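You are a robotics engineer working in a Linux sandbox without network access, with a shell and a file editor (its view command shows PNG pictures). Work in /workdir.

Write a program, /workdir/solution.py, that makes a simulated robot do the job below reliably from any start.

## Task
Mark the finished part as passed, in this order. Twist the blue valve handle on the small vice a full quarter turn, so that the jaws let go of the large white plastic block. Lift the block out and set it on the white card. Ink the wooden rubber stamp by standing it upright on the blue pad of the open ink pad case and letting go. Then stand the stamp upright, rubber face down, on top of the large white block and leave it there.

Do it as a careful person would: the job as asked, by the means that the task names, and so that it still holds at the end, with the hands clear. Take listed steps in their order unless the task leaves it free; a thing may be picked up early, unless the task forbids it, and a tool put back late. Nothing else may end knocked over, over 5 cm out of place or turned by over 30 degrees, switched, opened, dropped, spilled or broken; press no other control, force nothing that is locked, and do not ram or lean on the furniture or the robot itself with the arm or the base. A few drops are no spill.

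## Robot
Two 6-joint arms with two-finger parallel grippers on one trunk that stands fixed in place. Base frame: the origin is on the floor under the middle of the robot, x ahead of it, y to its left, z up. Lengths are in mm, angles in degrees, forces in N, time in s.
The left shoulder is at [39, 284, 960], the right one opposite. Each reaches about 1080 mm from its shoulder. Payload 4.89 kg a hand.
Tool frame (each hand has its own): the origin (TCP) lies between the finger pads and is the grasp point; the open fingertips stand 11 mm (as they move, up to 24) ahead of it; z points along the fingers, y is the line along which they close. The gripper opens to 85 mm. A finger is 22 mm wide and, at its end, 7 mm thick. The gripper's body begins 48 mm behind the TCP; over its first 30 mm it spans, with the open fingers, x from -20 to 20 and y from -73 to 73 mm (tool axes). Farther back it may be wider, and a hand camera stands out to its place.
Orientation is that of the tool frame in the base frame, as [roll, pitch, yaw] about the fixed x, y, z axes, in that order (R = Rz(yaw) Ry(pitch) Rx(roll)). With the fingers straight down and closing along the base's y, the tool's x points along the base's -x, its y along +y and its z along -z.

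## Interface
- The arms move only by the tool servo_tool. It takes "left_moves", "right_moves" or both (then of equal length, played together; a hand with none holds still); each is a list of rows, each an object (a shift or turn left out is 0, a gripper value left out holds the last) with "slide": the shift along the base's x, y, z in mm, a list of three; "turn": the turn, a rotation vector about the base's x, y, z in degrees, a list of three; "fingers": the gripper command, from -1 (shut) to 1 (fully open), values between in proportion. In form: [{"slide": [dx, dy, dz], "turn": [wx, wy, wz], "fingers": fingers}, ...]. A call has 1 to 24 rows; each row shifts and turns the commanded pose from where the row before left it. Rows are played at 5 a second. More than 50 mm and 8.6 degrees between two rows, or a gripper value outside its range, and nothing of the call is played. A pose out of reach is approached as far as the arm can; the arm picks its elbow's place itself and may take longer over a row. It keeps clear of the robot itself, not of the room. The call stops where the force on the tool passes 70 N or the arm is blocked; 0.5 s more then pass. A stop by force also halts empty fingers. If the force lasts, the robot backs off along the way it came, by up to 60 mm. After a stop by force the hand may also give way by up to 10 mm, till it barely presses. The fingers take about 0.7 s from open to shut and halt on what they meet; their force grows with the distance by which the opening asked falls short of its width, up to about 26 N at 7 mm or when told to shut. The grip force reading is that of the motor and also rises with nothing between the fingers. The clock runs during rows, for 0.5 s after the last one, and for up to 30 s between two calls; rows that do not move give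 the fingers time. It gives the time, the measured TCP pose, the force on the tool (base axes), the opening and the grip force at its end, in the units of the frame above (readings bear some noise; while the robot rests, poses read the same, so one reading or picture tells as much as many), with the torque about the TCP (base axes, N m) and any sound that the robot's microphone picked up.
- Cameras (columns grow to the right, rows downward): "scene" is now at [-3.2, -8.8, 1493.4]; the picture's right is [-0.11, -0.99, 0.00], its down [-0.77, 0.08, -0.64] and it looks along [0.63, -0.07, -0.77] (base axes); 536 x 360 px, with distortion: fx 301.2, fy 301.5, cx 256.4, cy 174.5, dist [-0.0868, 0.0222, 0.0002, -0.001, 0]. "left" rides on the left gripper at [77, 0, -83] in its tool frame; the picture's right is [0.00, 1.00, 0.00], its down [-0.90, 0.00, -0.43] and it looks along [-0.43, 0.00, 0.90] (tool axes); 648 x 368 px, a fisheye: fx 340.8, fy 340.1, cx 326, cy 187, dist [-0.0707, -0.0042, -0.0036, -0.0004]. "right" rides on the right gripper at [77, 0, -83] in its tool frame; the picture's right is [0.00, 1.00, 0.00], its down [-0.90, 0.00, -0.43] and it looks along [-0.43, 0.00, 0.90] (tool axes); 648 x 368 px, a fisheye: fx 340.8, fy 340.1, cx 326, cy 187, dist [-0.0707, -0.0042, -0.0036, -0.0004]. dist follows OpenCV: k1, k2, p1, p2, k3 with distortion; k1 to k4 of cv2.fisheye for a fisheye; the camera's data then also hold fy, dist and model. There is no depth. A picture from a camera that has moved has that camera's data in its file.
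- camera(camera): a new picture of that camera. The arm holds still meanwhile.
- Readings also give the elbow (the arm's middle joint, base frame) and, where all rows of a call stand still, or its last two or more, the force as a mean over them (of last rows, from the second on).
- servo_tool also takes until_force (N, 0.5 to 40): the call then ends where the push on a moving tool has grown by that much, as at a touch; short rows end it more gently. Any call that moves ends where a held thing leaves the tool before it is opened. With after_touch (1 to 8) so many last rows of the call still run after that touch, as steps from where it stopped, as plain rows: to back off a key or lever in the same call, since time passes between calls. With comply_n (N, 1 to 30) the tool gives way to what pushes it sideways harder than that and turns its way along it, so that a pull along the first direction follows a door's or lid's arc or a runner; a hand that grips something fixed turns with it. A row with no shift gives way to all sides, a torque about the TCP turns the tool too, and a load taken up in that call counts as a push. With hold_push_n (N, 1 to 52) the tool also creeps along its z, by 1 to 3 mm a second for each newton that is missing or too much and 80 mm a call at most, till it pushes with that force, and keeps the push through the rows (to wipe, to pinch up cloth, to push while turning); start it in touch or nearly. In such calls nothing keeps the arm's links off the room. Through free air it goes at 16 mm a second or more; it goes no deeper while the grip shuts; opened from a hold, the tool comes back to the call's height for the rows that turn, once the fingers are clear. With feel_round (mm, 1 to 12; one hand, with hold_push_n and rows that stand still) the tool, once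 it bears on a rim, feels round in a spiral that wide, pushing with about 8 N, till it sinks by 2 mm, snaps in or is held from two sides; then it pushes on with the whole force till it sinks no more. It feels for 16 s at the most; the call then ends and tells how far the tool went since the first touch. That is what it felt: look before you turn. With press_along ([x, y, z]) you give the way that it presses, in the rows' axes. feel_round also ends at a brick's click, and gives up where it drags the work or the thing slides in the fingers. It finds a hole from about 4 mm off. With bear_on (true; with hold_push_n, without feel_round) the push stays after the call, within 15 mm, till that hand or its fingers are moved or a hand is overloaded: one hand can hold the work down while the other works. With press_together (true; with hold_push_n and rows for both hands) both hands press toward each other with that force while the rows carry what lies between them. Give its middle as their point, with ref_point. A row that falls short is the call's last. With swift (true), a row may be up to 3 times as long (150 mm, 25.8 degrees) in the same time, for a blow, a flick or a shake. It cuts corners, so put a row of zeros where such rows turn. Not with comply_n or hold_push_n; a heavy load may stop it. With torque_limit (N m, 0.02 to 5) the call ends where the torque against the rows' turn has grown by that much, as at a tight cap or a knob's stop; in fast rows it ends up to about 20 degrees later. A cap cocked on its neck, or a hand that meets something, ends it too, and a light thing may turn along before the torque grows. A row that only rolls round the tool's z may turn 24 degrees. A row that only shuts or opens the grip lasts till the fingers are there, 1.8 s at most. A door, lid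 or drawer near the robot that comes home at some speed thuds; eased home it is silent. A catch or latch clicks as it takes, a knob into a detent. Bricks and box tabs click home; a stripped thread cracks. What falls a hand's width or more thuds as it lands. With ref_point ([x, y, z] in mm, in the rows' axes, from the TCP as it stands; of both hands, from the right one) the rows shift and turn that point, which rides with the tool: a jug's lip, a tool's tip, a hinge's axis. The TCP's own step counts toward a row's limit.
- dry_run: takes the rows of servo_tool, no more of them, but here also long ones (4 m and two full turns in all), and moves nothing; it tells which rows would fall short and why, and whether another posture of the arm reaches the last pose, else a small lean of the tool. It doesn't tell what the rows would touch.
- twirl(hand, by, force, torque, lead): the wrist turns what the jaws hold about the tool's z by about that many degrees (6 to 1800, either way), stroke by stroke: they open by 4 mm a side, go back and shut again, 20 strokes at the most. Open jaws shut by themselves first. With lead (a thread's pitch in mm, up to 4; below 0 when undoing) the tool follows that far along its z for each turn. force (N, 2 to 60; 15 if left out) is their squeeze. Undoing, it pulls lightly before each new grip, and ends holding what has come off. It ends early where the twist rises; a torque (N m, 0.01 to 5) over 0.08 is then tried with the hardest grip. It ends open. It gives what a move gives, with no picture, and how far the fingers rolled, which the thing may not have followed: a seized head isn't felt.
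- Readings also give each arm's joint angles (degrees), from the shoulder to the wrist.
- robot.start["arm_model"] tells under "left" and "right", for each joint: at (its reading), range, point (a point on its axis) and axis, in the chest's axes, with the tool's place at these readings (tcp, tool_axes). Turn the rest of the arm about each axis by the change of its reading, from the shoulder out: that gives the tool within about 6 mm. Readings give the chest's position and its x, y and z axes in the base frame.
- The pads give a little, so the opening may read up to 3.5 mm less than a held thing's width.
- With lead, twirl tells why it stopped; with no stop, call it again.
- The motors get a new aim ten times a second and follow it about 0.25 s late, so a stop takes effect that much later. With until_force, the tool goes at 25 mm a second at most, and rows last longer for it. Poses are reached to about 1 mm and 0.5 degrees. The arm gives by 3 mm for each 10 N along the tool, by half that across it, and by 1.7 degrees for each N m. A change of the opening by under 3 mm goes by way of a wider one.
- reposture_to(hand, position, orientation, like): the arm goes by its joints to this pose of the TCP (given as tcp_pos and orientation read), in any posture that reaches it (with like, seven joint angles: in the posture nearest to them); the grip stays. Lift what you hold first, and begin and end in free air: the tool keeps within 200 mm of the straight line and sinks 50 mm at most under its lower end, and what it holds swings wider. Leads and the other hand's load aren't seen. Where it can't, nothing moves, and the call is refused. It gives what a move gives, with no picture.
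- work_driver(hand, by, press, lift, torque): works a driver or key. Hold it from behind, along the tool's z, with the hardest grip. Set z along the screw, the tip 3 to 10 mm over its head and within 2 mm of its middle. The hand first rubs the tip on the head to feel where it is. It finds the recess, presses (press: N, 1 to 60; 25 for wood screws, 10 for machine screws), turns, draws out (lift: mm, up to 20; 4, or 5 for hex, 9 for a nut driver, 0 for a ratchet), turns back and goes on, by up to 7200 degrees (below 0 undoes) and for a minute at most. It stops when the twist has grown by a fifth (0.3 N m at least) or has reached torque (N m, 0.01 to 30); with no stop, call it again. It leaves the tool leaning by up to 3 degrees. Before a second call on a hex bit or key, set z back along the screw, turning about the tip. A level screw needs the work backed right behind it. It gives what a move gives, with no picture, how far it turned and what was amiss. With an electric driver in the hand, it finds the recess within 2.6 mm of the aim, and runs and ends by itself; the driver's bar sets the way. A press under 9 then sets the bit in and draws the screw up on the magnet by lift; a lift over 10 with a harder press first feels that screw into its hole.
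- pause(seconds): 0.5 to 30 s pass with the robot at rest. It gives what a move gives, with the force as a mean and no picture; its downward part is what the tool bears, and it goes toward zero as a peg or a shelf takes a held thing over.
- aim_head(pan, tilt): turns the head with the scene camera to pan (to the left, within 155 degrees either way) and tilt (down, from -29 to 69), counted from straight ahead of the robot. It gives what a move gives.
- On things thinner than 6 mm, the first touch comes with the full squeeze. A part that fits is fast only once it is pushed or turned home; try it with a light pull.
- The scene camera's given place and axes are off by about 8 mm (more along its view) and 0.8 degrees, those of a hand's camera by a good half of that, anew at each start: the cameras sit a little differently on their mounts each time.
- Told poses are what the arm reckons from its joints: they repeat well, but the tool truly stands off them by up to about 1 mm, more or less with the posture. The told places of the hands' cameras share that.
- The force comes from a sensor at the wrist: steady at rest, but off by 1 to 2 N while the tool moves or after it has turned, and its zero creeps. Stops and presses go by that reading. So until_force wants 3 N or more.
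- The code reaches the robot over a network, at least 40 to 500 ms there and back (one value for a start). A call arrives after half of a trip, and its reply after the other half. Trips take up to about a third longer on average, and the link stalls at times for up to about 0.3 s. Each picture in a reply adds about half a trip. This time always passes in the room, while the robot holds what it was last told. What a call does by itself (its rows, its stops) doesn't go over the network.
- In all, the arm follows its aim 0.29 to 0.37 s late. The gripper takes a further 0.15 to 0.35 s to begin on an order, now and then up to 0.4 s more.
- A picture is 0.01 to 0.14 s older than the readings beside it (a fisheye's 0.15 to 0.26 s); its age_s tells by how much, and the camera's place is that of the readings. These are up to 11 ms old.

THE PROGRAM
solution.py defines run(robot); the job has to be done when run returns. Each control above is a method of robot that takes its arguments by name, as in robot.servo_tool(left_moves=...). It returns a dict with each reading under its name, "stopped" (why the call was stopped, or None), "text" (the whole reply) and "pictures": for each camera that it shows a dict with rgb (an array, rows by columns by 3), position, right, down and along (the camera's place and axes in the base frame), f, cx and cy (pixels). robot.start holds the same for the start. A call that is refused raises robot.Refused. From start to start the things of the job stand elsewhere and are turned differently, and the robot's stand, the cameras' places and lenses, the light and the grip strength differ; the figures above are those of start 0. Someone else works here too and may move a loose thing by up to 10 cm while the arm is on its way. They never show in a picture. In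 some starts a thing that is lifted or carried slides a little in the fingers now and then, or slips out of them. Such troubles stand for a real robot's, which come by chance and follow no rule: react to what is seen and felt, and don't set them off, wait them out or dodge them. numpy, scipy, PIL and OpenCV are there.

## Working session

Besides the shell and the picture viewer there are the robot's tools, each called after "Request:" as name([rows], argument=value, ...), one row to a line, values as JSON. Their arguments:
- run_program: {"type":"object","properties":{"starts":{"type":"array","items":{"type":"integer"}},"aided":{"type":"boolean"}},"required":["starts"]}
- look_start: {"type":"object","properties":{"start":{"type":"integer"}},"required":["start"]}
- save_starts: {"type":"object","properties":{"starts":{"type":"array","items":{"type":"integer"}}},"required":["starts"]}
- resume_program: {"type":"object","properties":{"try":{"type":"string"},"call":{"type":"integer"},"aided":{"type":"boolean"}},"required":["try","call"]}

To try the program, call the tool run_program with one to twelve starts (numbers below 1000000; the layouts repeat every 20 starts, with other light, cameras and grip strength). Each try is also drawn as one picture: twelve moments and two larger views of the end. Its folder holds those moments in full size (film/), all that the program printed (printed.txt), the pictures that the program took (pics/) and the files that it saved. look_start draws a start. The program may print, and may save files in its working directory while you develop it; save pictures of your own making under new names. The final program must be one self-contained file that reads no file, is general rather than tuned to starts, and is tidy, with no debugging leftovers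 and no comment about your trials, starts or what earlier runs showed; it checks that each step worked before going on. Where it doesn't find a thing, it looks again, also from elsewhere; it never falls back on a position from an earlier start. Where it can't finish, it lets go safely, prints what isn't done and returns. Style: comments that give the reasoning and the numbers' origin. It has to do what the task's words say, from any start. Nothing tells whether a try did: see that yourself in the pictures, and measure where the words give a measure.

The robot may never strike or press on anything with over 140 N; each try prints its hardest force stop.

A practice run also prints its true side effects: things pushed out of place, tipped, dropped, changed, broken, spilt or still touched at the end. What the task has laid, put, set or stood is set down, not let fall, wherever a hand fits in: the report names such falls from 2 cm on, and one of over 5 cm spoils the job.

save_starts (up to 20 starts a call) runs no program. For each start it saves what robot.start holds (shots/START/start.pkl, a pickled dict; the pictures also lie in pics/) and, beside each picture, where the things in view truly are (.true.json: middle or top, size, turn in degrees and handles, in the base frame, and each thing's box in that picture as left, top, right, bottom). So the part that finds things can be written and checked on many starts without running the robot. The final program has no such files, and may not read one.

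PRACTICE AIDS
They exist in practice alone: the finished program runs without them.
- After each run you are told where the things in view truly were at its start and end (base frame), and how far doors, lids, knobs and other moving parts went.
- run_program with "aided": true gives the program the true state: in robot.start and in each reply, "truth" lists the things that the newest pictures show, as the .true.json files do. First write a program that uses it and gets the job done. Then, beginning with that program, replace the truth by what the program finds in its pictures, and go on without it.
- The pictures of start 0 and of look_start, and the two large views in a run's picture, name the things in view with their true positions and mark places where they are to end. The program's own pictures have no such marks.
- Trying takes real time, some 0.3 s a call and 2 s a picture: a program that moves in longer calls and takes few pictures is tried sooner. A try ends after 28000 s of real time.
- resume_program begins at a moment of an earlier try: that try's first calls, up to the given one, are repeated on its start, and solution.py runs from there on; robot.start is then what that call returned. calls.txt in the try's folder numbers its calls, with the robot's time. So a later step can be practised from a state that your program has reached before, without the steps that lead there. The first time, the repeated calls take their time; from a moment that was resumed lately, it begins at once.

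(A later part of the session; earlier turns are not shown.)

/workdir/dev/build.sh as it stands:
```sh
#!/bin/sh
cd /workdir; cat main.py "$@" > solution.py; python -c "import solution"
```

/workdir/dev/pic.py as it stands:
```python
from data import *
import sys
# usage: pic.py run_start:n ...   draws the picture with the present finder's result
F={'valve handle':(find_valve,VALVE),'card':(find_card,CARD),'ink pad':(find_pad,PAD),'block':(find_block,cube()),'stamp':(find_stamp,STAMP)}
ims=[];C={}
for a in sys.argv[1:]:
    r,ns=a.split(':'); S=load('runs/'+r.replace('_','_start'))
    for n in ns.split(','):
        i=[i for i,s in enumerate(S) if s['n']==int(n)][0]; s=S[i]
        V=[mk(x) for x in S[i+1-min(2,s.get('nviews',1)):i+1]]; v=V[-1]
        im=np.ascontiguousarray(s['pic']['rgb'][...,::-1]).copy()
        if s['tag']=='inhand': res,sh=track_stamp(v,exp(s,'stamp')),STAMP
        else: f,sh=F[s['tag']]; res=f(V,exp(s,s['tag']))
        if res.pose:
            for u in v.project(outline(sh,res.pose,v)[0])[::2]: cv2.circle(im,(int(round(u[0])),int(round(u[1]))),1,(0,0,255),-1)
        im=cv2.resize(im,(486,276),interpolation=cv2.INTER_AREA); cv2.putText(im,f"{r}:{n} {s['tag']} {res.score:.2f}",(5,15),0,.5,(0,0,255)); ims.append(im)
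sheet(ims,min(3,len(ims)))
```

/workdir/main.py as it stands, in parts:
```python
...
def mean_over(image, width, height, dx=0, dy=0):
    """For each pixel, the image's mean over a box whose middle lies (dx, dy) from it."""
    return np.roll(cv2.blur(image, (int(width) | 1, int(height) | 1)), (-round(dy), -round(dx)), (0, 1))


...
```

```bash
cd /workdir && sed -n 420,800p main.py
```

```text
def compare(view, shape, edges, pose, patch):
    """The pixels that should have the shape's colour, and those that do, leaving out its foot."""
    cover, foot = view.cover(shape, pose) & view.free, view.cover(edges.foot, pose)
    if elevation(shape, pose, view) > 0:      # the shape is in front of its foot
        foot &= ~cover
    return cover & ~foot, patch & ~foot


def overlap(a, b):
    return cv2.countNonZero(a & b) / max(cv2.countNonZero(a | b), 1)


def guesses_on(view, shape, edges, patch, stances, count):
    """Of the stances (axes, height), each centred on the patch, those that cover it best."""
    def centred(pose):
        should, does = view.on_level([*map(middle_of, compare(view, shape, edges, pose, patch))], pose(bulk)[2])
        return pose.moved(np.clip(does - should, -30, 30))

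    def misfit(pose):
        return -overlap(*compare(view, shape, edges, pose, patch))

    bulk, middle = np.mean([part.mean(0) for part in shape], axis=0), middle_of(patch)
    guesses = [Pose(view.on_level(middle, z + R[2] @ bulk)[0] - R @ bulk, R) for R, z in stances]
    for keep in (3 * count, count):
        guesses = sorted(map(centred, guesses), key=misfit)[:keep]
    return guesses


def fit_patch(shape, edges, patch, views, guesses, slack=LEVEL):
    """The best fit to a patch of the last view, rated by its edges and by the area that it shares."""
    reaches = [max(2, int(np.sqrt(cv2.countNonZero(patch)) * share)) for share in (0.12, 0.08, 0.05, 0.04)]
    sights = []
    for guess in guesses:
        pose, support, visible = refine(shape, guess, views, edges, slack, reaches)
        match = (support + overlap(*compare(views[-1], shape, edges, pose, patch))) / 2
        sights.append(Sight(pose, match * min(1, 0.4 + visible)))
    return best(sights)


def find_blue(view, shape, z, candidates):
    stances = [(turn("z", yaw), z) for yaw in range(0, 180, 12)]
    return best(fit_patch(shape, BLUE_EDGES, patch, [view], guesses_on(view, shape, BLUE_EDGES, patch, stances, 3))
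                for patch in candidates)


def find_valve(views, _expected):
    view = views[-1]
    # The blue air hoses are under 6.5 mm thick, the blade is thicker.
    mask = cv2.morphologyEx(view.blue * view.free, cv2.MORPH_OPEN, disc(6.5 * view.pixels_per_mm(VALVE_FOOT)))
    return find_blue(view, VALVE, VALVE_FOOT, patches(view, mask, VALVE_FOOT + 15, 300, 2500))


def find_pad(views, _expected):
    view = views[-1]
    mask = cv2.morphologyEx(view.blue * view.free, cv2.MORPH_OPEN, disc(5))
    return find_blue(view, PAD, PAD_TOP, patches(view, mask, PAD_TOP, 1500, 9000, gap=50))      # the stamp may cut it


def wood_mask(view, z):
    """The wood at about the height z. Once inked, the knob wears a 5 mm blue ring, which is bridged here."""
    mask = cv2.morphologyEx(view.wood * view.free, cv2.MORPH_OPEN, disc(3))
    return cv2.morphologyEx(mask, cv2.MORPH_CLOSE, disc(10 * view.pixels_per_mm(z)))


def find_stamp(views, expected):
    """The stamp, standing on the bench, pad or block, or fallen over."""
    upright = [(turn("z", yaw), z) for yaw in range(0, 180, 20) for z in (BENCH, PAD_TOP, BENCH + BLOCK)]
    # It lies on its knob and a long side of its base, either or both perhaps up on the pad, or on a short side.
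    rests = [("x", 89, 15), ("x", 75, 15), ("x", 90, 30), ("x", 105, 31), ("y", 108, 35)]
    lying = [(turn("z", yaw) @ turn(axis, tilt), BENCH + z) for yaw in range(0, 360, 20) for axis, tilt, z in rests]
    view, sights = views[-1], []
    for patch in patches(view, wood_mask(view, BENCH + 50), BENCH + 30, 600, 9000):
        guesses = [guess for stances in (upright, lying)
                   for guess in guesses_on(view, STAMP, WOOD_EDGES, patch, stances, 7)]
        sights.append(settle(partial(fit_patch, STAMP, WOOD_EDGES, patch), views, expected, guesses))
    return best(sights)


def track_stamp(view, guess):
    """The stamp in the fingers, close to where it is thought to be."""
    patch = wood_mask(view, guess.p[2]) & cv2.dilate(view.cover(STAMP, guess), disc(61)) & view.free
    return fit_patch(STAMP, WOOD_EDGES, patch, [view], [guess], HELD)


# --------------------------------------------------------------------------------------------------
# Finding the white things. Glare makes the steel as white as they are, so they are sought by their
# straight edges, and the card by its print, in a plan of the bench drawn from the picture.
# --------------------------------------------------------------------------------------------------

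def search_plan(view, z, grain, period, rate, count):
    """The level poses at the height z that rate best. The plan (grain mm a pixel) is turned in steps;
    rate(plan, known) maps how well the thing would fit square to it."""
    around = view.on_level(view.K[:2, 2], z)[0]
    n = int(VIEW_SLOPE * (view.eye.p[2] - z) / grain)
    points = grid(range(-n, n + 1), range(-n, n + 1), (0,)) * grain + around
    pixels = view.project(points).reshape(2 * n + 1, -1, 2).transpose(1, 0, 2)
    plan = cv2.GaussianBlur(sample(view.grey, pixels), (0, 0), 0.7)
    known = cv2.erode(view.shows(pixels).astype(np.float32), disc(5))
    found = []
    for yaw in range(0, period, 5):
        turning = cv2.getRotationMatrix2D((n, n), yaw, 1)
        score = rate(*(cv2.warpAffine(image, turning, image.shape) for image in (plan, known)))
        rows, columns = np.nonzero((score == cv2.dilate(score, np.ones((9, 9)))) & (score > score.max() - 0.15))
        for i in np.argsort(-score[rows, columns])[:2 * count]:
            place = flat(around, yaw)([(columns[i] - n) * grain, (rows[i] - n) * grain, 0])
            found.append(Sight(flat(place, yaw), score[rows[i], columns[i]]))
    poses = []
    for pose, _ in sorted(found, key=lambda sight: -sight.score):
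        if len(poses) < count and in_workspace(pose.p) and all(pose.distance(p) > 4 * grain for p in poses):
            poses.append(pose)
    return poses


def mean_over(image, width, height, dx=0, dy=0):
    """For each pixel, the image's mean over a box whose middle lies (dx, dy) from it."""
    return np.roll(cv2.blur(image, (int(width) | 1, int(height) | 1)), (-round(dy), -round(dx)), (0, 1))


def rate_rectangle(plan, known, a, b):
    """How well a plain, bright rectangle with half sides of a and b px fits at each pixel. What is
    hidden counts as middling."""
    def two_sides(plan, known, a, b):
        slope = abs(cv2.blur(np.gradient(plan, axis=1), (1, 9)))
        # An edge stands out from the slope beside it; the soft rim of a glare does not.
        sharp = np.maximum(slope - np.minimum(np.roll(slope, 3, 1), np.roll(slope, -3, 1)), 0)
        sharp *= slope >= cv2.dilate(slope, np.ones((1, 3)))
        edge = cv2.dilate(sharp / (sharp + 1.5), np.ones((1, 3))) * known + 0.3 * (1 - known)
        return mean_over(edge, 1, 2 * b, a) + mean_over(edge, 1, 2 * b, -a) - mean_over(edge, 2 * a - 8, 2 * b - 8)

    bright = np.clip((plan - 100) / 80, 0, 1) * known + 0.4 * (1 - known)
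    return ((two_sides(plan, known, a, b) + two_sides(plan.T, known.T, b, a).T) / 4
            + 0.4 * mean_over(bright, 2 * a - 4, 2 * b - 4))


def rate_print(plan, known, grain):
    """How well the card's print fits at each pixel, from 0 to 1: a heading of 77 x 6 mm at (-15.5, 27)
    from the card's middle, with blank paper above it, behind it and all over the card's other half."""
    paper = cv2.morphologyEx(plan, cv2.MORPH_CLOSE, np.ones((int(12 / grain) | 1, 1)))
    ink = np.clip(((paper - plan) / (paper + 1) - 0.03) / 0.06, 0, 1) * np.clip((paper - 100) / 40, 0, 1) * known
    heading, above, behind, half = (mean_over(ink, *area) / np.maximum(mean_over(known, *area), 0.3) for area in np.array(
        [(77, 4, -15.5, 27), (110, 1, 0, 35), (26, 4, 44, 27), (110, 30, 0, -14)]) / grain)
    return np.clip(heading - above / 2 - behind / 2 - half, 0, 1)


def whiteness(view, pose, x, y, z, printed=2):
    """1 where a face (half sides x and y, at z) looks like white paper or plastic: even, but for the
    printed percentage, and half as bright again as the steel that fills most of the picture."""
    pixels = view.project(pose(grid(np.linspace(-x, x, 21), np.linspace(-y, y, 21), (z,))))
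    pixels = pixels[view.shows(pixels)]
    if len(pixels) < 100:
        return 0.0
    low, middle, high = np.percentile(sample(view.grey - abs(view.warm) / 2, pixels), [printed, 50, 90])
    bright = middle / np.clip(np.median(view.grey[view.free > 0]), 1, 155)
    return np.clip((bright - 1.15) / 0.3, 0, 1) * np.clip(1.7 - 2.5 * (high - low) / (abs(middle) + 1), 0, 1)


def find_card(views, expected):
    def rate(plan, known):
        return rate_rectangle(plan, known, *np.round(CARD_HALF / 2)) + 0.6 * rate_print(plan, known, 2)

    view, sights = views[-1], []
    for guess in search_plan(view, BENCH, 2, 360, rate, 4) + [expected] * bool(expected):
        pose, support, visible = refine(CARD, guess, [view], WHITE_EDGES, (3, 3, 0, 0, 0, 3), (5, 4, 4))
        pixels = view.project(pose(grid(range(-64, 65), range(-44, 45), (0,)))).reshape(129, 89, 2).transpose(1, 0, 2)
        printed = rate_print(sample(view.grey, pixels), np.float32(view.shows(pixels)), 1)[43:46, 64].max()
        score = support * min(1, visible + 0.45) * (0.7 + 0.3 * min(1, printed / 0.5))
        sights.append(Sight(pose, score * whiteness(view, pose, *(CARD_HALF - 5), 0, 25)))
    return best(sights)


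def shading(view, pose):
    """1 where the block's darkest side is even to a tenth, and a tenth darker than its top, as under light
    from above. This tells the block from a flat, bright square."""
    def greys(face):
        inner = 0.7 * face + 0.3 * face.mean(0)
        return sample(view.grey, view.project(pose(grid(*np.linspace(inner.min(0), inner.max(0), 6).T))))

    faces = [greys(face) for face in block_faces(pose, view)]
    side, top = min(faces, key=np.median), faces[-1]
    darker = 1 - np.median(side) / (np.median(top) + 1)
    return np.clip(0.65 + 3.5 * darker, 0, 1) * np.clip(1.2 - 2 * side.std() / (side.mean() + 1), 0.7, 1)


def track_block(views, guesses, slack):
    """The block close to one of the guesses."""
    sights = []
    for guess in guesses:
        reaches = (5, 4, 4) if slack == LEVEL else (12, 9, 6, 4, 4)
        pose, support, visible = refine(block_faces, guess, views, WHITE_EDGES, slack, reaches)
        looks = whiteness(views[-1], pose, 17, 17, BLOCK / 2) * shading(views[-1], pose)
        sights.append(Sight(pose, support * min(1, visible + 0.45) * looks))
    return best(sights)


def find_block(views, expected):
    """The block, by its top face: on the bench, in the vice or, after a fall, askew on something."""
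    def rate(plan, known):
        return rate_rectangle(plan, known, 13, 13)

    def guesses(view, floors):
        return [top.moved(-BLOCK / 2 * UP) for z in floors for top in search_plan(view, z + BLOCK, 1.5, 90, rate, 6)]

    standing = guesses(views[-1], (BENCH, VICE_BED)) + [expected] * bool(expected)
    return settle(track_block, views, expected, standing,
                  lambda: standing + [guess for view in views for guess in guesses(view, (BENCH + 8, VICE_BED + 12))])


# --------------------------------------------------------------------------------------------------
# The arms
# --------------------------------------------------------------------------------------------------

OPEN = 85.0
GIVE = 4.5               # a gap this close to a thing's width holds it: the pads give by up to 3.5 mm
LOAD_GONE = "left the tool"      # the robot's words for a slip
CARRY = BENCH + 45       # a load's underside clears the jaws and the block here, yet has not far to fall
LOOK = BENCH + 130       # the TCP at a close look: the fingertips clear the stamp on its pad


def above(pose):
    """The tool pose from which the fingers come down on a thing, and to which they go back."""
    return pose.at_height(max(pose.p[2] + 50, BENCH + 105))


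class Trouble(Exception):
    """A step did not work out. It is taken up again, or the earlier step redo is."""

    def __init__(self, text, redo=None):
        super().__init__(text)
        self.redo = redo


class Slip(Trouble):
    """The load left the fingers."""


class Stuck(Trouble):
    """A thing does not come up with the hand."""


class Thing:
    """One of the job's things, and where it was last seen or held."""

    def __init__(self, name, shape, find):
        self.name, self.shape, self.find = name, shape, find
        self.pose = None
        self.lost = True         # not seen yet, or fallen since; the pose is then a mere hint

    def heights(self, pose):
        return pose(np.vstack(self.shape))[:, 2]


class Arm:
    def __init__(self, robot, side):
        self.robot, self.side, self.reply = robot, side, robot.start
        self.outward = 1 if side == "left" else -1
        self.rest = hand_down([430, 520 * self.outward, 1150])       # out of the other arm's way
        self.finger_pictures = [robot.start["pictures"][side]]
        self.mount = Sight(Pose(), 0.0)
        self.opening = OPEN      # as last asked for
        self.load = None         # the Thing in the fingers
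        self.hold = None         # its pose in the tool frame
        self.width = 0.0         # its width between the fingers
        self.trail = []          # the poses that it was carried through

    @property
    def pose(self):
        return Pose(self.reply[f"{self.side}_tcp_pos"], turn("xyz", self.reply[f"{self.side}_orientation"]))

    @property
    def gap(self):
        return self.reply[f"{self.side}_finger_gap"]

    def wrist(self, p, z):
        """For the TCP at p and the fingers along z: how far upper arm and forearm are stretched, and the
        tool's axes with the last joint at zero. The lengths are those of the robot's arm_model."""
        wrist = p - 242 * z - [60, 420 * self.outward, 960]
        heading = np.arctan2(wrist[1], wrist[0]) + self.outward * np.arcsin(133 / max(np.hypot(*wrist[:2]), 133))
        across = np.array([-np.sin(heading), np.cos(heading), 0])
        link = unit(np.cross(z, across))
        return np.linalg.norm(wrist - 100 * link + 133 * self.outward * across), np.c_[-link, np.cross(link, z), z]

    def posture(self, pose):
        """The arm's stretch and the last joint's angle at a tool pose."""
        stretch, neutral = self.wrist(pose.p, pose.R[:, 2])
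        return stretch, Pose(R=neutral.T @ pose.R).yaw

    def effort(self, *poses):
        """How awkward the worst of the poses is; infinite close to the limits of 817 mm and 175 degrees."""
        return max(stretch / 300 + abs(roll) / 120 if 200 < stretch < 812 and abs(roll) < 168 else np.inf
                   for stretch, roll in map(self.posture, poses))

    def play(self, rows, **limits):
        """One servo call. Tells why it was stopped, if it was, and raises Slip if the load has gone."""
        self.reply = self.robot.servo_tool(**{f"{self.side}_moves": rows}, **limits)
        stopped = self.reply["stopped"] or ""
        if self.load:
            self.load.pose = self.pose * self.hold
            if LOAD_GONE in stopped or self.gap < self.width - GIVE:
                slip = Slip(f"the {self.load.name} slipped")
                self.reply = self.robot.pause(seconds=1)      # time for the fingers to shut, if they are empty
                self.load, self.width = self.load if self.gap > GIVE else None, self.gap
                raise slip
        return stopped

    def way(self, goal, shares):
        """Poses at these shares of the way to a goal. The last joint turns evenly, so that it never
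        crosses its stop, and a load's underside rises or sinks evenly however the load is turned."""
        start, poses = self.pose, []
        rolls = self.posture(start)[1], self.posture(goal)[1]
        for share in shares:
            p = start.p + share * (goal.p - start.p)
            z = unit(start.R[:, 2] + share * (goal.R[:, 2] - start.R[:, 2]))
            pose = Pose(p, self.wrist(p, z)[1] @ turn("z", np.interp(share, (0, 1), rolls)))
            if self.load:
                pose = self.lifted(pose, np.interp(share, (0, 1), (self.underside(start), self.underside(goal))))
            poses.append(pose)
        return poses

    def underside(self, pose):
        return self.load.heights(pose * self.hold).min()

    def lifted(self, pose, z):
        """The tool pose above or below this one that has the load's underside at the height z."""
        return pose.moved((z - self.underside(pose)) * UP)

    def move(self, goal):
        """Go to a pose through free air, easing in and out, and come to rest there."""
        def steps(poses):
            return [(b.p - a.p, spin_between(a.R, b.R)) for a, b in zip(poses, poses[1:])]

        if self.pose.distance(goal) < 2 and np.linalg.norm(spin_between(self.pose.R, goal.R)) < 1:
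            return
        # A row may take 50 mm and 8.6 degrees; loads go slower. Eased rows peak at 1.5 times their mean.
        rate = max(max(np.linalg.norm(shift) / (30 if self.load else 46), np.linalg.norm(vector) / 7.8)
                   for shift, vector in steps(self.way(goal, np.linspace(0, 1, 21))))
        count = 1.5 * 20 * rate + 1
        legs = int(np.ceil(count / 22))
        t = np.linspace(0, 1, int(np.ceil(count / legs)) + 1)
        for poses in [self.way(goal, (leg + t * t * (3 - 2 * t)) / legs) for leg in range(legs)]:
            rows = [{"slide": shift.tolist(), "turn": vector.tolist()} for shift, vector in steps(poses)]
            stopped = self.play(rows + [{}, {}])      # the arm lags by two rows
            if LOAD_GONE in stopped:                  # late word of a slip that the gap has told already
                return self.move(goal)
            if stopped:
                raise Trouble(f"the {self.side} arm was stopped on its way")
        if self.pose.distance(goal) > 8:
            raise Trouble(f"the {self.side} arm fell short of its goal")

    def feel(self, rise, force, pace):
        """Go straight up or down, by pace mm a row, until the tool meets the force. Tells whether it did."""
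        count = min(24, int(abs(rise) / pace) + 1)
        return self.play([{"slide": [0, 0, rise / count]}] * count, until_force=force)

    def set_fingers(self, opening):
        if opening != self.opening:
            self.opening = opening
            self.play([{"fingers": 2 * opening / OPEN - 1}, {}, {}])

    def look(self):
        picture = self.robot.camera(camera=self.side)["pictures"][self.side]
        if self.mount.score < 0.9 and self.gap > OPEN - 1:
            self.finger_pictures.append(picture)
            self.mount = best([self.mount, find_mount(self.finger_pictures[-3:], self.pose)])
        view = View(picture, self.mount.pose)
        view.hide(finger_parts(self.gap), self.pose)
        return view

    def grasp(self, thing, pose, width):
        """Come down from above, with 12 mm to spare on either side, and shut the fingers on a thing."""
        self.set_fingers(width + 24)
        if self.feel(pose.p[2] - self.pose.p[2], 6, 4):
            if self.pose.distance(pose) > 5:
                raise Trouble(f"something is in the way of the fingers at the {thing.name}")
            self.feel(1.5, 20, 2)                   # deep enough; lift the tips off what they met
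        self.set_fingers(0)
        if abs(self.gap - width) > GIVE:
            raise Trouble(f"the fingers did not get hold of the {thing.name}")

    def lift(self, thing, width):
        """Take up the thing that is in the fingers, gently at first."""
```

```bash
cd /workdir && sed -n 800,1250p main.py
```

```text
        """Take up the thing that is in the fingers, gently at first."""
        thing.lost = True
        self.load, self.hold, self.width, self.trail = thing, self.pose.inv() * thing.pose, width, []
        if self.feel(10, 12, 5):                    # it weighs about 1 N
            self.load = None
            raise Stuck(f"the {thing.name} is stuck")
        self.carry(self.lifted(self.pose, max(CARRY, self.underside(self.pose))))

    def carry(self, pose):
        self.move(pose)
        self.trail.append(pose)

    def withdraw(self):
        """Let go, lift the fingers clear, and only then open them all the way."""
        self.load = None
        if self.opening == 0 and self.gap > 3:
            self.set_fingers(min(OPEN, self.gap + 24))
        if self.pose.p[2] < LOOK - 10:
            self.move(above(self.pose))
        self.set_fingers(OPEN)

    def put_back(self):
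        """Take the load, if any, back the way it came and lower it until it stands."""
        with suppress(Trouble):
            while self.load and self.trail:
                self.move(self.trail.pop())
            while self.load and self.underside(self.pose) > BENCH - 5 and not self.feel(-30, 4, 2):
                pass


# --------------------------------------------------------------------------------------------------
# The job
# --------------------------------------------------------------------------------------------------

# Where else to look from: far enough aside to get a thing out of a glare, which can be 200 mm wide, but
# never nearer to the control box behind the vice; then from high up over all of the bench in reach.
SIDESTEPS = [(0, 0, 0), (-10, 110, 0), (-10, -110, 0), (-70, 0, 0), (-60, 70, 70), (-60, -70, 70)]
OVERVIEWS = [hand_down([x, y, BENCH + 240]) for x in (540, 730) for y in (-300, -120, 70, 260, 440)]


def quarter_turns(pose, step=90):
    return [pose * flat([0, 0, 0], yaw) for yaw in range(0, 360, step)]


def block_grasps(block):
    """The fingers take the upper half of two sides, above the vice's jaws. A lean adds to the reach."""
    return [pose * hand_down([0, 0, 26], 0, lean) for pose in quarter_turns(block) for lean in (0, 25)]


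def fallen(stamp):
    return stamp.tilt > 35


def heading(stamp):
    """The way in which the knob of a fallen stamp points."""
    return np.degrees(np.arctan2(stamp.R[1, 2], stamp.R[0, 2]))


def knob_grasps(stamp):
    """The fingers close on the knob along the base's length, the way in which the stamp tips least."""
    if not fallen(stamp):
        return [stamp * hand_down(KNOB, yaw, lean) for yaw in (90, -90) for lean in (0, 30)]
    # A fallen stamp is taken at a slant from beyond its knob, so that the hand slants the other way when
    # the stamp is upright. The knob goes near the fingertips, which then just clear what it lies on.
    return [hand_down(stamp(KNOB) + 2.5 * UP, heading(stamp) + skew, lean - stamp.tilt) * Pose([0, 0, -11])
            for skew in (0, 13, -13) for lean in (45, 55)]


def neck_grasps(stamp):
    """The grasps of a fallen stamp that need least room; the fingertips go 13 mm below the neck's middle."""
    return [hand_down(stamp(NECK) + 11 * UP, heading(stamp) + yaw) for yaw in (0, 180)]


def stands_at(pose, goal):
    return pose.tilt < 8 and pose.distance(goal) < SAME


def margin(inner, outer):
    """How far the foot of one thing stays inside the outline of the flat thing under it."""
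    corners = (outer.pose.inv() * inner.pose)(inner.shape[0])
    return (outer.shape[0].max(0) - abs(corners))[:, :2].min()


class Job:
    def __init__(self, robot):
        self.robot = robot
        self.arms = [Arm(robot, "left"), Arm(robot, "right")]
        self.arm = None          # the arm at work; the other one rests
        self.valve = Thing("valve handle", VALVE, find_valve)
        self.card = Thing("card", CARD, find_card)
        self.pad = Thing("ink pad", PAD, find_pad)
        self.block = Thing("block", cube(), find_block)
        self.stamp = Thing("stamp", STAMP_FOOT + STAMP, find_stamp)
        self.shut_yaw = None     # of the valve's blade before it is turned
        self.stamp_home = None   # where the stamp first stood: a spot known to be clear
        self.tried_grasps = []   # since the last one that held

    # Getting about and looking

    def travel(self, arm, goal):
        """Take an empty hand to a pose: first up, then across, then down."""
        if arm is not self.arm:
            other = next(other for other in self.arms if other is not arm)
            self.arm = other
            self.travel(other, other.rest)
            self.arm = arm
        height = np.clip(max(arm.pose.p[2], goal.p[2]), LOOK, LOOK + 40)
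        far = np.linalg.norm((goal.p - arm.pose.p)[:2]) > 20
        for pose in (arm.pose, goal):
            if far and pose.p[2] < height - 12 and arm.effort(pose.at_height(height)) < np.inf:
                arm.move(pose.at_height(height))
        arm.move(goal)

    def look_for(self, thing, views):
        """Add a view from where the hand is, less what stands in front of the thing, and find it."""
        views.append(self.arm.look())
        for other in (self.stamp, self.block):
            if other is thing:
                break
            if other is self.arm.load or not other.lost:
                views[-1].hide(other.shape, other.pose)
        return thing.find(views[-2:], None if thing.lost else thing.pose)

    def close_looks(self, pose):
        height = max(LOOK, self.stamp.heights(self.stamp.pose).max() + 35 if self.stamp.pose else 0)
        return [hand_down([*pose.p[:2], height]).moved(step) for step in SIDESTEPS]

    def locate(self, thing, arm):
        """Find a thing with an empty hand, by the given arm wherever that reaches. It counts as found when
        a close look agrees with where it was left or with a look from elsewhere; if unclear, with two."""
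        def backing(pose):
            return sum(sight.score for sight in sights if sight.pose.distance(pose) < SAME)

        sights = [] if thing.lost else [Sight(thing.pose, SURE)]
        overviews = sorted(OVERVIEWS, key=(thing.pose or Pose([600, 200 * arm.outward, BENCH])).distance)
        visited, views = [], []
        for _ in range(30):
            # Well-backed leads are looked at from all sides, then the hint; a weak lead gets one look.
            leads = sorted((sight.pose for sight in sights), key=backing, reverse=True)
            strong = [lead for lead in leads if backing(lead) >= SURE] + [thing.pose] * bool(thing.pose)
            stops = [stop for lead in strong for stop in self.close_looks(lead)]
            stops += [self.close_looks(lead)[0] for lead in leads[:3]] + overviews
            choices = [(chosen, stop) for stop in stops if all(stop.distance(old) > 45 for old in visited)
                       for chosen in (arm, *self.arms) if chosen.effort(stop) < np.inf]
            if not choices:
                break
            arm, stop = choices[0]
            self.travel(arm, stop)
            visited.append(stop)
            pose, score = self.look_for(thing, views)
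            close = score > LIKELY and np.linalg.norm((pose.p - stop.p)[:2]) < 130 and stop not in OVERVIEWS
            if not close:
                views.pop()      # of no use as the first of a pair
            if score > LIKELY:
                sights.append(Sight(pose, score))
                if close and backing(pose) > 2 * SURE:
                    thing.pose, thing.lost = pose, False
                    return pose
        raise Trouble(f"the {thing.name} is nowhere to be seen")

    def find_dropped(self):
        """Find what has left the fingers by mishap. It comes first, as it may lie on the card, pad or block."""
        for thing in (self.stamp, self.block):
            if thing.pose and thing.lost:
                self.locate(thing, self.arm)

    # Taking a thing and standing it on another

    def plan(self, pose, grasps, goals):
        """The cost, arm and grasp of the easiest way to bring a thing from its pose to one of the goals."""
        def cost(arm, grasp):
            tools = [goal * pose.inv() * grasp for goal in goals]
            slant = sum(1 + tool.R[2, 2] + abs(tool.R[2, 1]) for tool in (grasp, tools[0]))
            tried = sum(grasp.distance(old) < 15 and abs(grasp.R[:, 1] @ old.R[:, 1]) > 0.99
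                        for old in self.tried_grasps)
            return (arm.effort(grasp, above(grasp)) + min(arm.effort(tool, above(tool)) for tool in tools)
                    + 10 * slant + 4 * tried + 1.5 * (arm is not self.arm))

        options = [(cost(arm, grasp), arm, grasp) for arm in self.arms for grasp in grasps(pose)]
        return min(options, key=lambda option: option[0])

    def pick(self, thing, grasps, width, goals):
        """Find a thing and lift it, by a grasp that can bring it to one of the goals."""
        arm = self.arm
        for _ in self.arms:      # the last look is to be that of the hand that grips
            cost, arm, grasp = self.plan(self.locate(thing, arm), grasps, goals)
            if arm is self.arm or cost == np.inf:
                break
        self.tried_grasps.append(grasp)
        if cost == np.inf:
            raise Trouble(f"no hand can bring the {thing.name} to its place")
        self.travel(arm, above(grasp))
        arm.grasp(thing, grasp, width)
        self.tried_grasps.clear()
        arm.lift(thing, width)

    def approach(self, target):
        """Carry the load up to a target and see, past the load, whether that still lies where it did.
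        If it is not to be seen from there, the touch and the look after setting down will tell."""
        arm, views, claims = self.arm, [], [target.pose]
        R = arm.hold.R.T                                                  # the load upright,
        R = turn("z", np.degrees(np.arctan2(R[0, 1], R[1, 1]))) @ R       # the camera towards the robot
        if R[2, 2] > -0.8:
            return               # so slanted a hand has its camera looking along the bench
        side = np.sign(arm.pose.p[1] - target.pose.p[1] + 1e-3)
        for back, aside in ((20, 95), (0, 150), (50, 60), (20, 95)):
            stop = arm.lifted(Pose(claims[-1].p + [back, side * aside, 0], R), CARRY)
            if arm.effort(stop) == np.inf:
                continue
            arm.carry(stop)
            pose, score = self.look_for(target, views)
            if score > LIKELY and pose.distance(target.pose) < 130:      # nothing is moved by more than 10 cm
                if score > SURE and any(pose.distance(claim) < SAME for claim in claims):
                    target.pose = pose
                    return
                claims.append(pose)

    def set_down(self, goals):
        """Stand the load at the handiest of the goals, and let go if it touches down where it should."""
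        arm, thing = self.arm, self.arm.load
        height = max(CARRY, thing.heights(goals[0]).min() + 18)

        def hover(goal):
            return arm.lifted(goal * arm.hold.inv(), height)

        goal = min(goals, key=lambda goal: arm.effort(hover(goal), above(goal * arm.hold.inv())))
        if arm.effort(hover(goal)) == np.inf:
            raise Trouble(f"the place for the {thing.name} is now out of this grasp's reach")
        arm.carry(arm.lifted(arm.pose, height))
        arm.carry(hover(goal))
        if thing is self.stamp:      # it may have slid or swung on its knob; the look is good to 4 mm and 4 degrees
            pose, score = track_stamp(arm.look(), thing.pose)
            if score > SURE and not stands_at(thing.pose.inv() * pose, Pose()):
                arm.hold = arm.pose.inv() * pose
        tool = goal * arm.hold.inv()
        arm.move(tool.moved(15 * UP))
        # At 2 mm a row the arm's lag adds no more than 10 N to the touch.
        if not arm.feel(-26, 4, 2) or arm.pose.p[2] - tool.p[2] > 10:
            raise Trouble(f"the {thing.name} did not touch down at the height that it should")
        thing.pose, thing.lost = goal, False
        arm.withdraw()

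    # The steps

    def open_vice(self):
        """turn the valve handle a quarter turn"""
        valve = self.locate(self.valve, self.arms[1])
        arm = self.arm
        if self.shut_yaw is None:
            self.shut_yaw = valve.yaw
        # The handle opens anticlockwise. The hand turns so that its camera stays away from the control
        # box, and its tips stay 3 mm above the hub.
        grasp = hand_down(valve.p + 36 * UP, wrap(valve.yaw + 45, 180) - 45)
        self.travel(arm, above(grasp))
        arm.grasp(self.valve, grasp, BLADE_WIDTH)
        # The handle turns with 0.05 N m. Its stop is sought slowly, and up to 12 degrees past where it is due.
        to_go = 45 - wrap(valve.yaw - self.shut_yaw - 45, 180)
        fast = max(0, int(to_go - 12) // 7)
        if not fast or not arm.play([{"turn": [0, 0, 7]}] * fast, torque_limit=0.6):
            arm.play([{"turn": [0, 0, 3]}] * max(1, round((to_go + 12 - 7 * fast) / 3)), torque_limit=0.4)
        arm.withdraw()
        turned = 45 + wrap(self.locate(self.valve, arm).yaw - self.shut_yaw - 45, 180)
        if turned < 84:
            raise Trouble(f"the valve handle turned by {turned:.0f} degrees only")
        if not self.block.pose:      # the vice is built with its jaws here, seen from the valve
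            self.block.pose = flat([*(self.valve.pose.p[:2] + [-50, 85]), VICE_BED + BLOCK / 2])
            self.block.lost = False

    def move_block(self):
        """set the block on the card"""
        def goals():
            return quarter_turns(self.card.pose.moved(BLOCK / 2 * UP))

        self.locate(self.card, self.arm)
        try:
            self.pick(self.block, block_grasps, BLOCK, goals())
        except Stuck as stuck:
            raise Trouble("the vice still holds the block", self.open_vice) from stuck
        if self.block.pose.distance(self.valve.pose) < 140:      # out to the front, past valve and cylinder
            self.arm.carry(self.arm.pose.moved([-70, 0, 0]))
        self.approach(self.card)
        self.set_down(goals())
        self.check_block()

    def check_block(self):
        block = self.locate(self.block, self.arm)
        self.locate(self.card, self.arm)
        if block.tilt > 8 or margin(self.block, self.card) < 2:
            raise Trouble("the block does not stand on the card", self.move_block)

    def free_stamp(self, goals):
        """Lay a fallen stamp that is hemmed in, or points an awkward way, where it first stood."""
        turns = [turn("z", yaw) @ self.stamp.pose.R for yaw in range(0, 360, 45)]
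        spots = [Pose(self.stamp_home.p - R @ NECK, R) for R in turns]
        spots = [spot.moved((BENCH - self.stamp.heights(spot).min()) * UP) for spot in spots]
        spots = sorted(spots, key=lambda spot: self.plan(spot, knob_grasps, goals)[0])[:3]
        self.pick(self.stamp, neck_grasps, NECK_WIDTH, spots)
        self.set_down(spots)

    def stand_stamp(self, target, goals):
        self.set_down(goals)
        if not stands_at(self.locate(self.stamp, self.arm), goals[0]):
            raise Trouble(f"the stamp does not stand upright on the {target.name}")

    def ink_stamp(self):
        """ink the stamp"""
        def goals():
            return quarter_turns(self.pad.pose)[::2]

        self.locate(self.pad, self.arms[0])
        self.stamp_home = self.stamp_home or self.locate(self.stamp, self.arm)
        if fallen(self.stamp.pose) and len(self.tried_grasps) % 2:      # by turns with the grasps of its knob
            self.free_stamp(goals())
        self.pick(self.stamp, knob_grasps, KNOB_WIDTH, goals())
        self.approach(self.pad)
        self.stand_stamp(self.pad, goals())
        self.locate(self.pad, self.arm)
        if margin(self.stamp, self.pad) < 0:
            raise Trouble("the stamp is not wholly on the ink pad")

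    def stamp_block(self):
        """stand the stamp on the block"""
        def goals():
            return quarter_turns(flat([*self.block.pose.p[:2], BENCH + BLOCK], self.block.pose.yaw))

        if stands_at(self.stamp.pose, goals()[0]):      # it slipped on its last few mm, and stands well
            return
        if fallen(self.stamp.pose) or self.stamp.pose.distance(self.block.pose) < 60:
            raise Trouble("the stamp has fallen over or hides the block", self.ink_stamp)
        self.check_block()
        self.pick(self.stamp, knob_grasps, KNOB_WIDTH, goals())
        self.approach(self.block)
        if margin(self.block, self.card) < 0:
            raise Trouble("the block has been moved")
        self.stand_stamp(self.block, goals())


def run(robot):
    job = Job(robot)
    steps = [job.open_vice, job.move_block, job.ink_stamp, job.stamp_block]
    done, patience = 0, 24
    while done < len(steps) and patience > 0:
        try:
            job.find_dropped()
            steps[done]()
            done += 1
        except (Trouble, robot.Refused) as trouble:
            print(f"Trouble: {trouble}.")
            patience -= 1 if isinstance(trouble, Slip) else 2      # a slip comes by chance, the rest may stay
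            done = steps.index(getattr(trouble, "redo", None) or steps[done])
            with suppress(Trouble, robot.Refused):
                job.arm.put_back()
                job.arm.withdraw()
    with suppress(Trouble, robot.Refused):
        job.travel(job.arm, job.arm.rest)
    print("Not done: " + "; ".join(step.__doc__ for step in steps[done:]) if steps[done:] else "Done.")
```

```bash
cd /workdir && python dev/pic.py 010_0:27,54 010_11:134; awk 'length>120{print FILENAME": "FNR": "length}' main.py; python -m pyflakes main.py 2>&1 | head; cat dev/hook.py; cat dev/ev.py
```

```text
main.py: 560: 122
python3.13: No module named pyflakes


# ---- development only: logging wrapper ----
import pickle as _pk, traceback as _tb
_run = run
_LOG = []; _SHOTS = []; _STATE = {}
def _log(*a): _LOG.append(' '.join(str(x) for x in a))
def _fmt(P): return 'None' if P is None else '%s y%.0f t%.0f' % (np.round(P.p,1).tolist(), P.yaw, P.tilt)
_NAMES={'valve handle':'vice valve','block':'large plastic block','stamp':'rubber stamp','card':'inspection card','ink pad':'ink pad'}
def _true(name):
    for t in (_SHOTS[-1]['truth'] or []):
        if t['name']==_NAMES[name] and (name!='ink pad' or 'top' in t): return t
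def _cmp(name,P):
    t=_true(name)
    if not t or P is None: return ''
    c=np.array(t.get('top',t.get('centre'))); e=P([0,0,{'valve handle':15,'stamp':39}.get(name,0)])-c
    return 'ERR %s yaw %.0f truetilt %s'%(np.round(e,1).tolist(),wrap(P.yaw-t.get('yaw',-t.get('now',0)),90 if name=='block' else 180),t.get('tilt'))
class _Spy:
    def __init__(s,r): s.r=r; s.start=r.start; s.Refused=r.Refused
    def servo_tool(s,**k):
        h='left' if 'left_moves' in k else 'right'; l=s.r.servo_tool(**k); _STATE['n']=_STATE.get('n',0)+1
        _log('  ',_STATE['n'],h[0],len(k[h+'_moves']),{a:b for a,b in k.items() if 'moves' not in a} or '',l['time_s'],l[h+'_tcp_pos'],l[h+'_orientation'],'F',l[h+'_wrist_force'],'Mz',l[h+'_moment'][2],'gap',l[h+'_finger_gap'],l[h+'_finger_force'],'q7',l[h+'_joint angles'][-1],(l['stopped'] or '')[:90]); return l
    def pause(s,**k): _STATE['n']+=1; return s.r.pause(**k)
    def camera(s,camera):
        r=s.r.camera(camera=camera); _STATE['n']=_STATE.get('n',0)+1; _SHOTS.append(dict(cam=camera,pic=r['pictures'][camera],truth=r.get('truth'),n=_STATE['n'],tag='inhand')); return r
_look=Arm.look
def _look2(s):
    v=_look(s); J=_STATE['job']
    _SHOTS[-1].update(mount=(s.mount.pose.p,s.mount.pose.R),read={k:x for k,x in s.reply.items() if k not in('pictures','truth')},load=s.load and s.load.name,
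        things={t.name:(t.pose.p,t.pose.R) for t in (J.valve,J.card,J.pad,J.block,J.stamp) if t.pose}); return v
Arm.look=_look2
_lf=Job.look_for
def _lf2(s,thing,views):
    r=_lf(s,thing,views); _SHOTS[-1].update(tag=thing.name,nviews=len(views))
    _log('LOOK',_STATE['n'],thing.name,'%.2f'%r.score,_fmt(r.pose),_cmp(thing.name,r.pose)); return r
Job.look_for=_lf2
_ts=track_stamp
def track_stamp(view,*a):
    r=_ts(view,*a); _log('INHAND',_STATE['n'],'%.2f'%r.score,_fmt(r.pose),_cmp('stamp',r.pose),'| prior',_cmp('stamp',_STATE['job'].stamp.pose)); return r
_init=Job.__init__
def _init2(s,r): _init(s,r); _STATE['job']=s
Job.__init__=_init2
_ti=Trouble.__init__
def _ti2(s,*a,**k): _ti(s,*a,**k); _log('TROUBLE',_STATE.get('n'),a[0])
Trouble.__init__=_ti2
def run(robot):
    try: _run(_Spy(robot))
    except Exception: _log('EXC',_tb.format_exc()); raise
    finally:
        open('log.txt','w').write('\n'.join(_LOG)+'\n'); _pk.dump(_SHOTS,open('shots.pkl','wb'))
from data import *
import sys,time
what=sys.argv[1]; pat=sys.argv[2]
f,sh={'card':(find_card,CARD),'block':(find_block,cube())}[what]
rng=np.random.default_rng(0); t0=time.time(); N=0
T=[];FA=[];W=[]
for d in sorted(glob.glob('runs/'+pat+'*')):
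    o=[]
    for s in load(d):
        t=s['truth'] and truth(s,what)
        if s['tag']!=what or not t or t['tilt']>3: continue
        v=mk(s); P=flat(t['centre'],t['yaw'])
        if np.linalg.norm((tool(s).p-P.p)[:2])>(200 if tool(s).p[2]>1060 else 110): continue
        E=exp(s,what); r=f([v],E); N+=3
        bad=lambda r: r.pose is not None and r.pose.distance(P)>5
        x='%d'%(100*r.score)+('!%d@%d'%(r.pose.distance(P),s['n']) if bad(r) else '@%d'%s['n'] if r.score<.68 else ''); T.append(0 if bad(r) else r.score)
        a=rng.uniform(0,6.3) if rng.random()<.5 else np.radians(t['yaw']+90*rng.integers(4)); Q=P.moved(rng.uniform(15,70)*np.array([np.cos(a),np.sin(a),0]))
        r=f([v],Q); x+=',%d'%(100*r.score)+('!%d%s@%d'%(r.pose.distance(P),'OLD' if r.pose.distance(Q)<8 else '',s['n']) if bad(r) else ''); W.append(0 if bad(r) else r.score)
        v.hide(sh,P); r=f([v],None); x+='/%d'%(100*r.score)+('@%d'%s['n'] if r.score>.6 else ''); FA.append(r.score)
        o.append(x)
    print(d[5:].replace('start',''),' '.join(o),flush=True)
print('true>.68',np.mean(np.array(T)>.68),'moved>.68',np.mean(np.array(W)>.68),'FA>.5',np.mean(np.array(FA)>.5),'FA>.68',np.mean(np.array(FA)>.68),'s',(time.time()-t0)/N)
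```

View /workdir/dev/m.png

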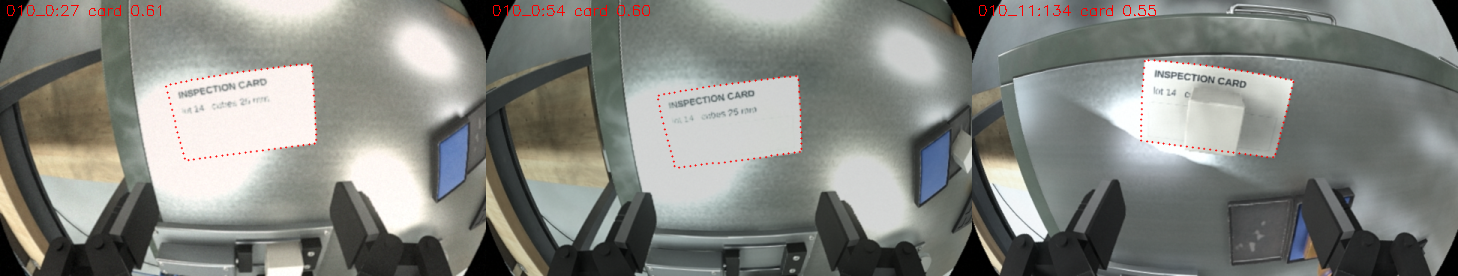

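```bash
cd /workdir && python - <<'E'
s=open('main.py').read()
old='''    heading, above, behind, half = (mean_over(ink, *area) / np.maximum(mean_over(known, *area), 0.3) for area in np.array(
        [(77, 4, -15.5, 27), (110, 1, 0, 35), (26, 4, 44, 27), (110, 30, 0, -14)]) / grain)
    return np.clip(heading - above / 2 - behind / 2 - half, 0, 1)
'''
new='''    areas = np.array([(77, 4, -15.5, 27), (110, 1, 0, 35), (26, 4, 44, 27), (110, 30, 0, -14)]) / grain
    title, over, behind, half = (mean_over(ink, *area) / np.maximum(mean_over(known, *area), 0.3) for area in areas)
    return np.clip(title - over / 2 - behind / 2 - half, 0, 1)
'''
assert old in s
s=s.replace(old,new).replace("from 0 to 1: a heading of 77 x 6 mm","from 0 to 1: a title of 77 x 6 mm").replace("with blank paper above it, behind it and all over the card's other half","with blank paper over it, behind it and on all of the card's other half")
open('main.py','w').write(s)
import ast,re,collections
t=ast.parse(s)
names=set()
for n in ast.walk(t):
    if isinstance(n,(ast.FunctionDef,ast.ClassDef)): names.add(n.name)
    if isinstance(n,ast.Name) and isinstance(n.ctx,ast.Store): names.add(n.id)
    if isinstance(n,ast.Attribute) and isinstance(n.ctx,ast.Store): names.add(n.attr)
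    if isinstance(n,ast.arg): names.add(n.arg)
used=collections.Counter()
for n in ast.walk(t):
    if isinstance(n,ast.Name) and isinstance(n.ctx,ast.Load): used[n.id]+=1
    if isinstance(n,ast.Attribute) and isinstance(n.ctx,ast.Load): used[n.attr]+=1
print('unused',[n for n in names if not used[n]])
for f in ast.walk(t):
    if isinstance(f,ast.FunctionDef):
        st={n.id for n in ast.walk(f) if isinstance(n,ast.Name) and isinstance(n.ctx,ast.Store)}|{a.arg for a in f.args.args}
        ld={n.id for n in ast.walk(f) if isinstance(n,ast.Name) and isinstance(n.ctx,ast.Load)}
        if st-ld: print(f.name,st-ld)
E
awk 'length>120{print FILENAME": "FNR": "length}' main.py; dev/build.sh; cmp main.py solution.py && echo same
```

```text
unused ['__mul__', '_expected', '_', 'run', '__call__']
find_mount {'_'}
find_valve {'_expected'}
find_pad {'_expected'}
search_plan {'_'}
locate {'_'}
pick {'_'}
same
```

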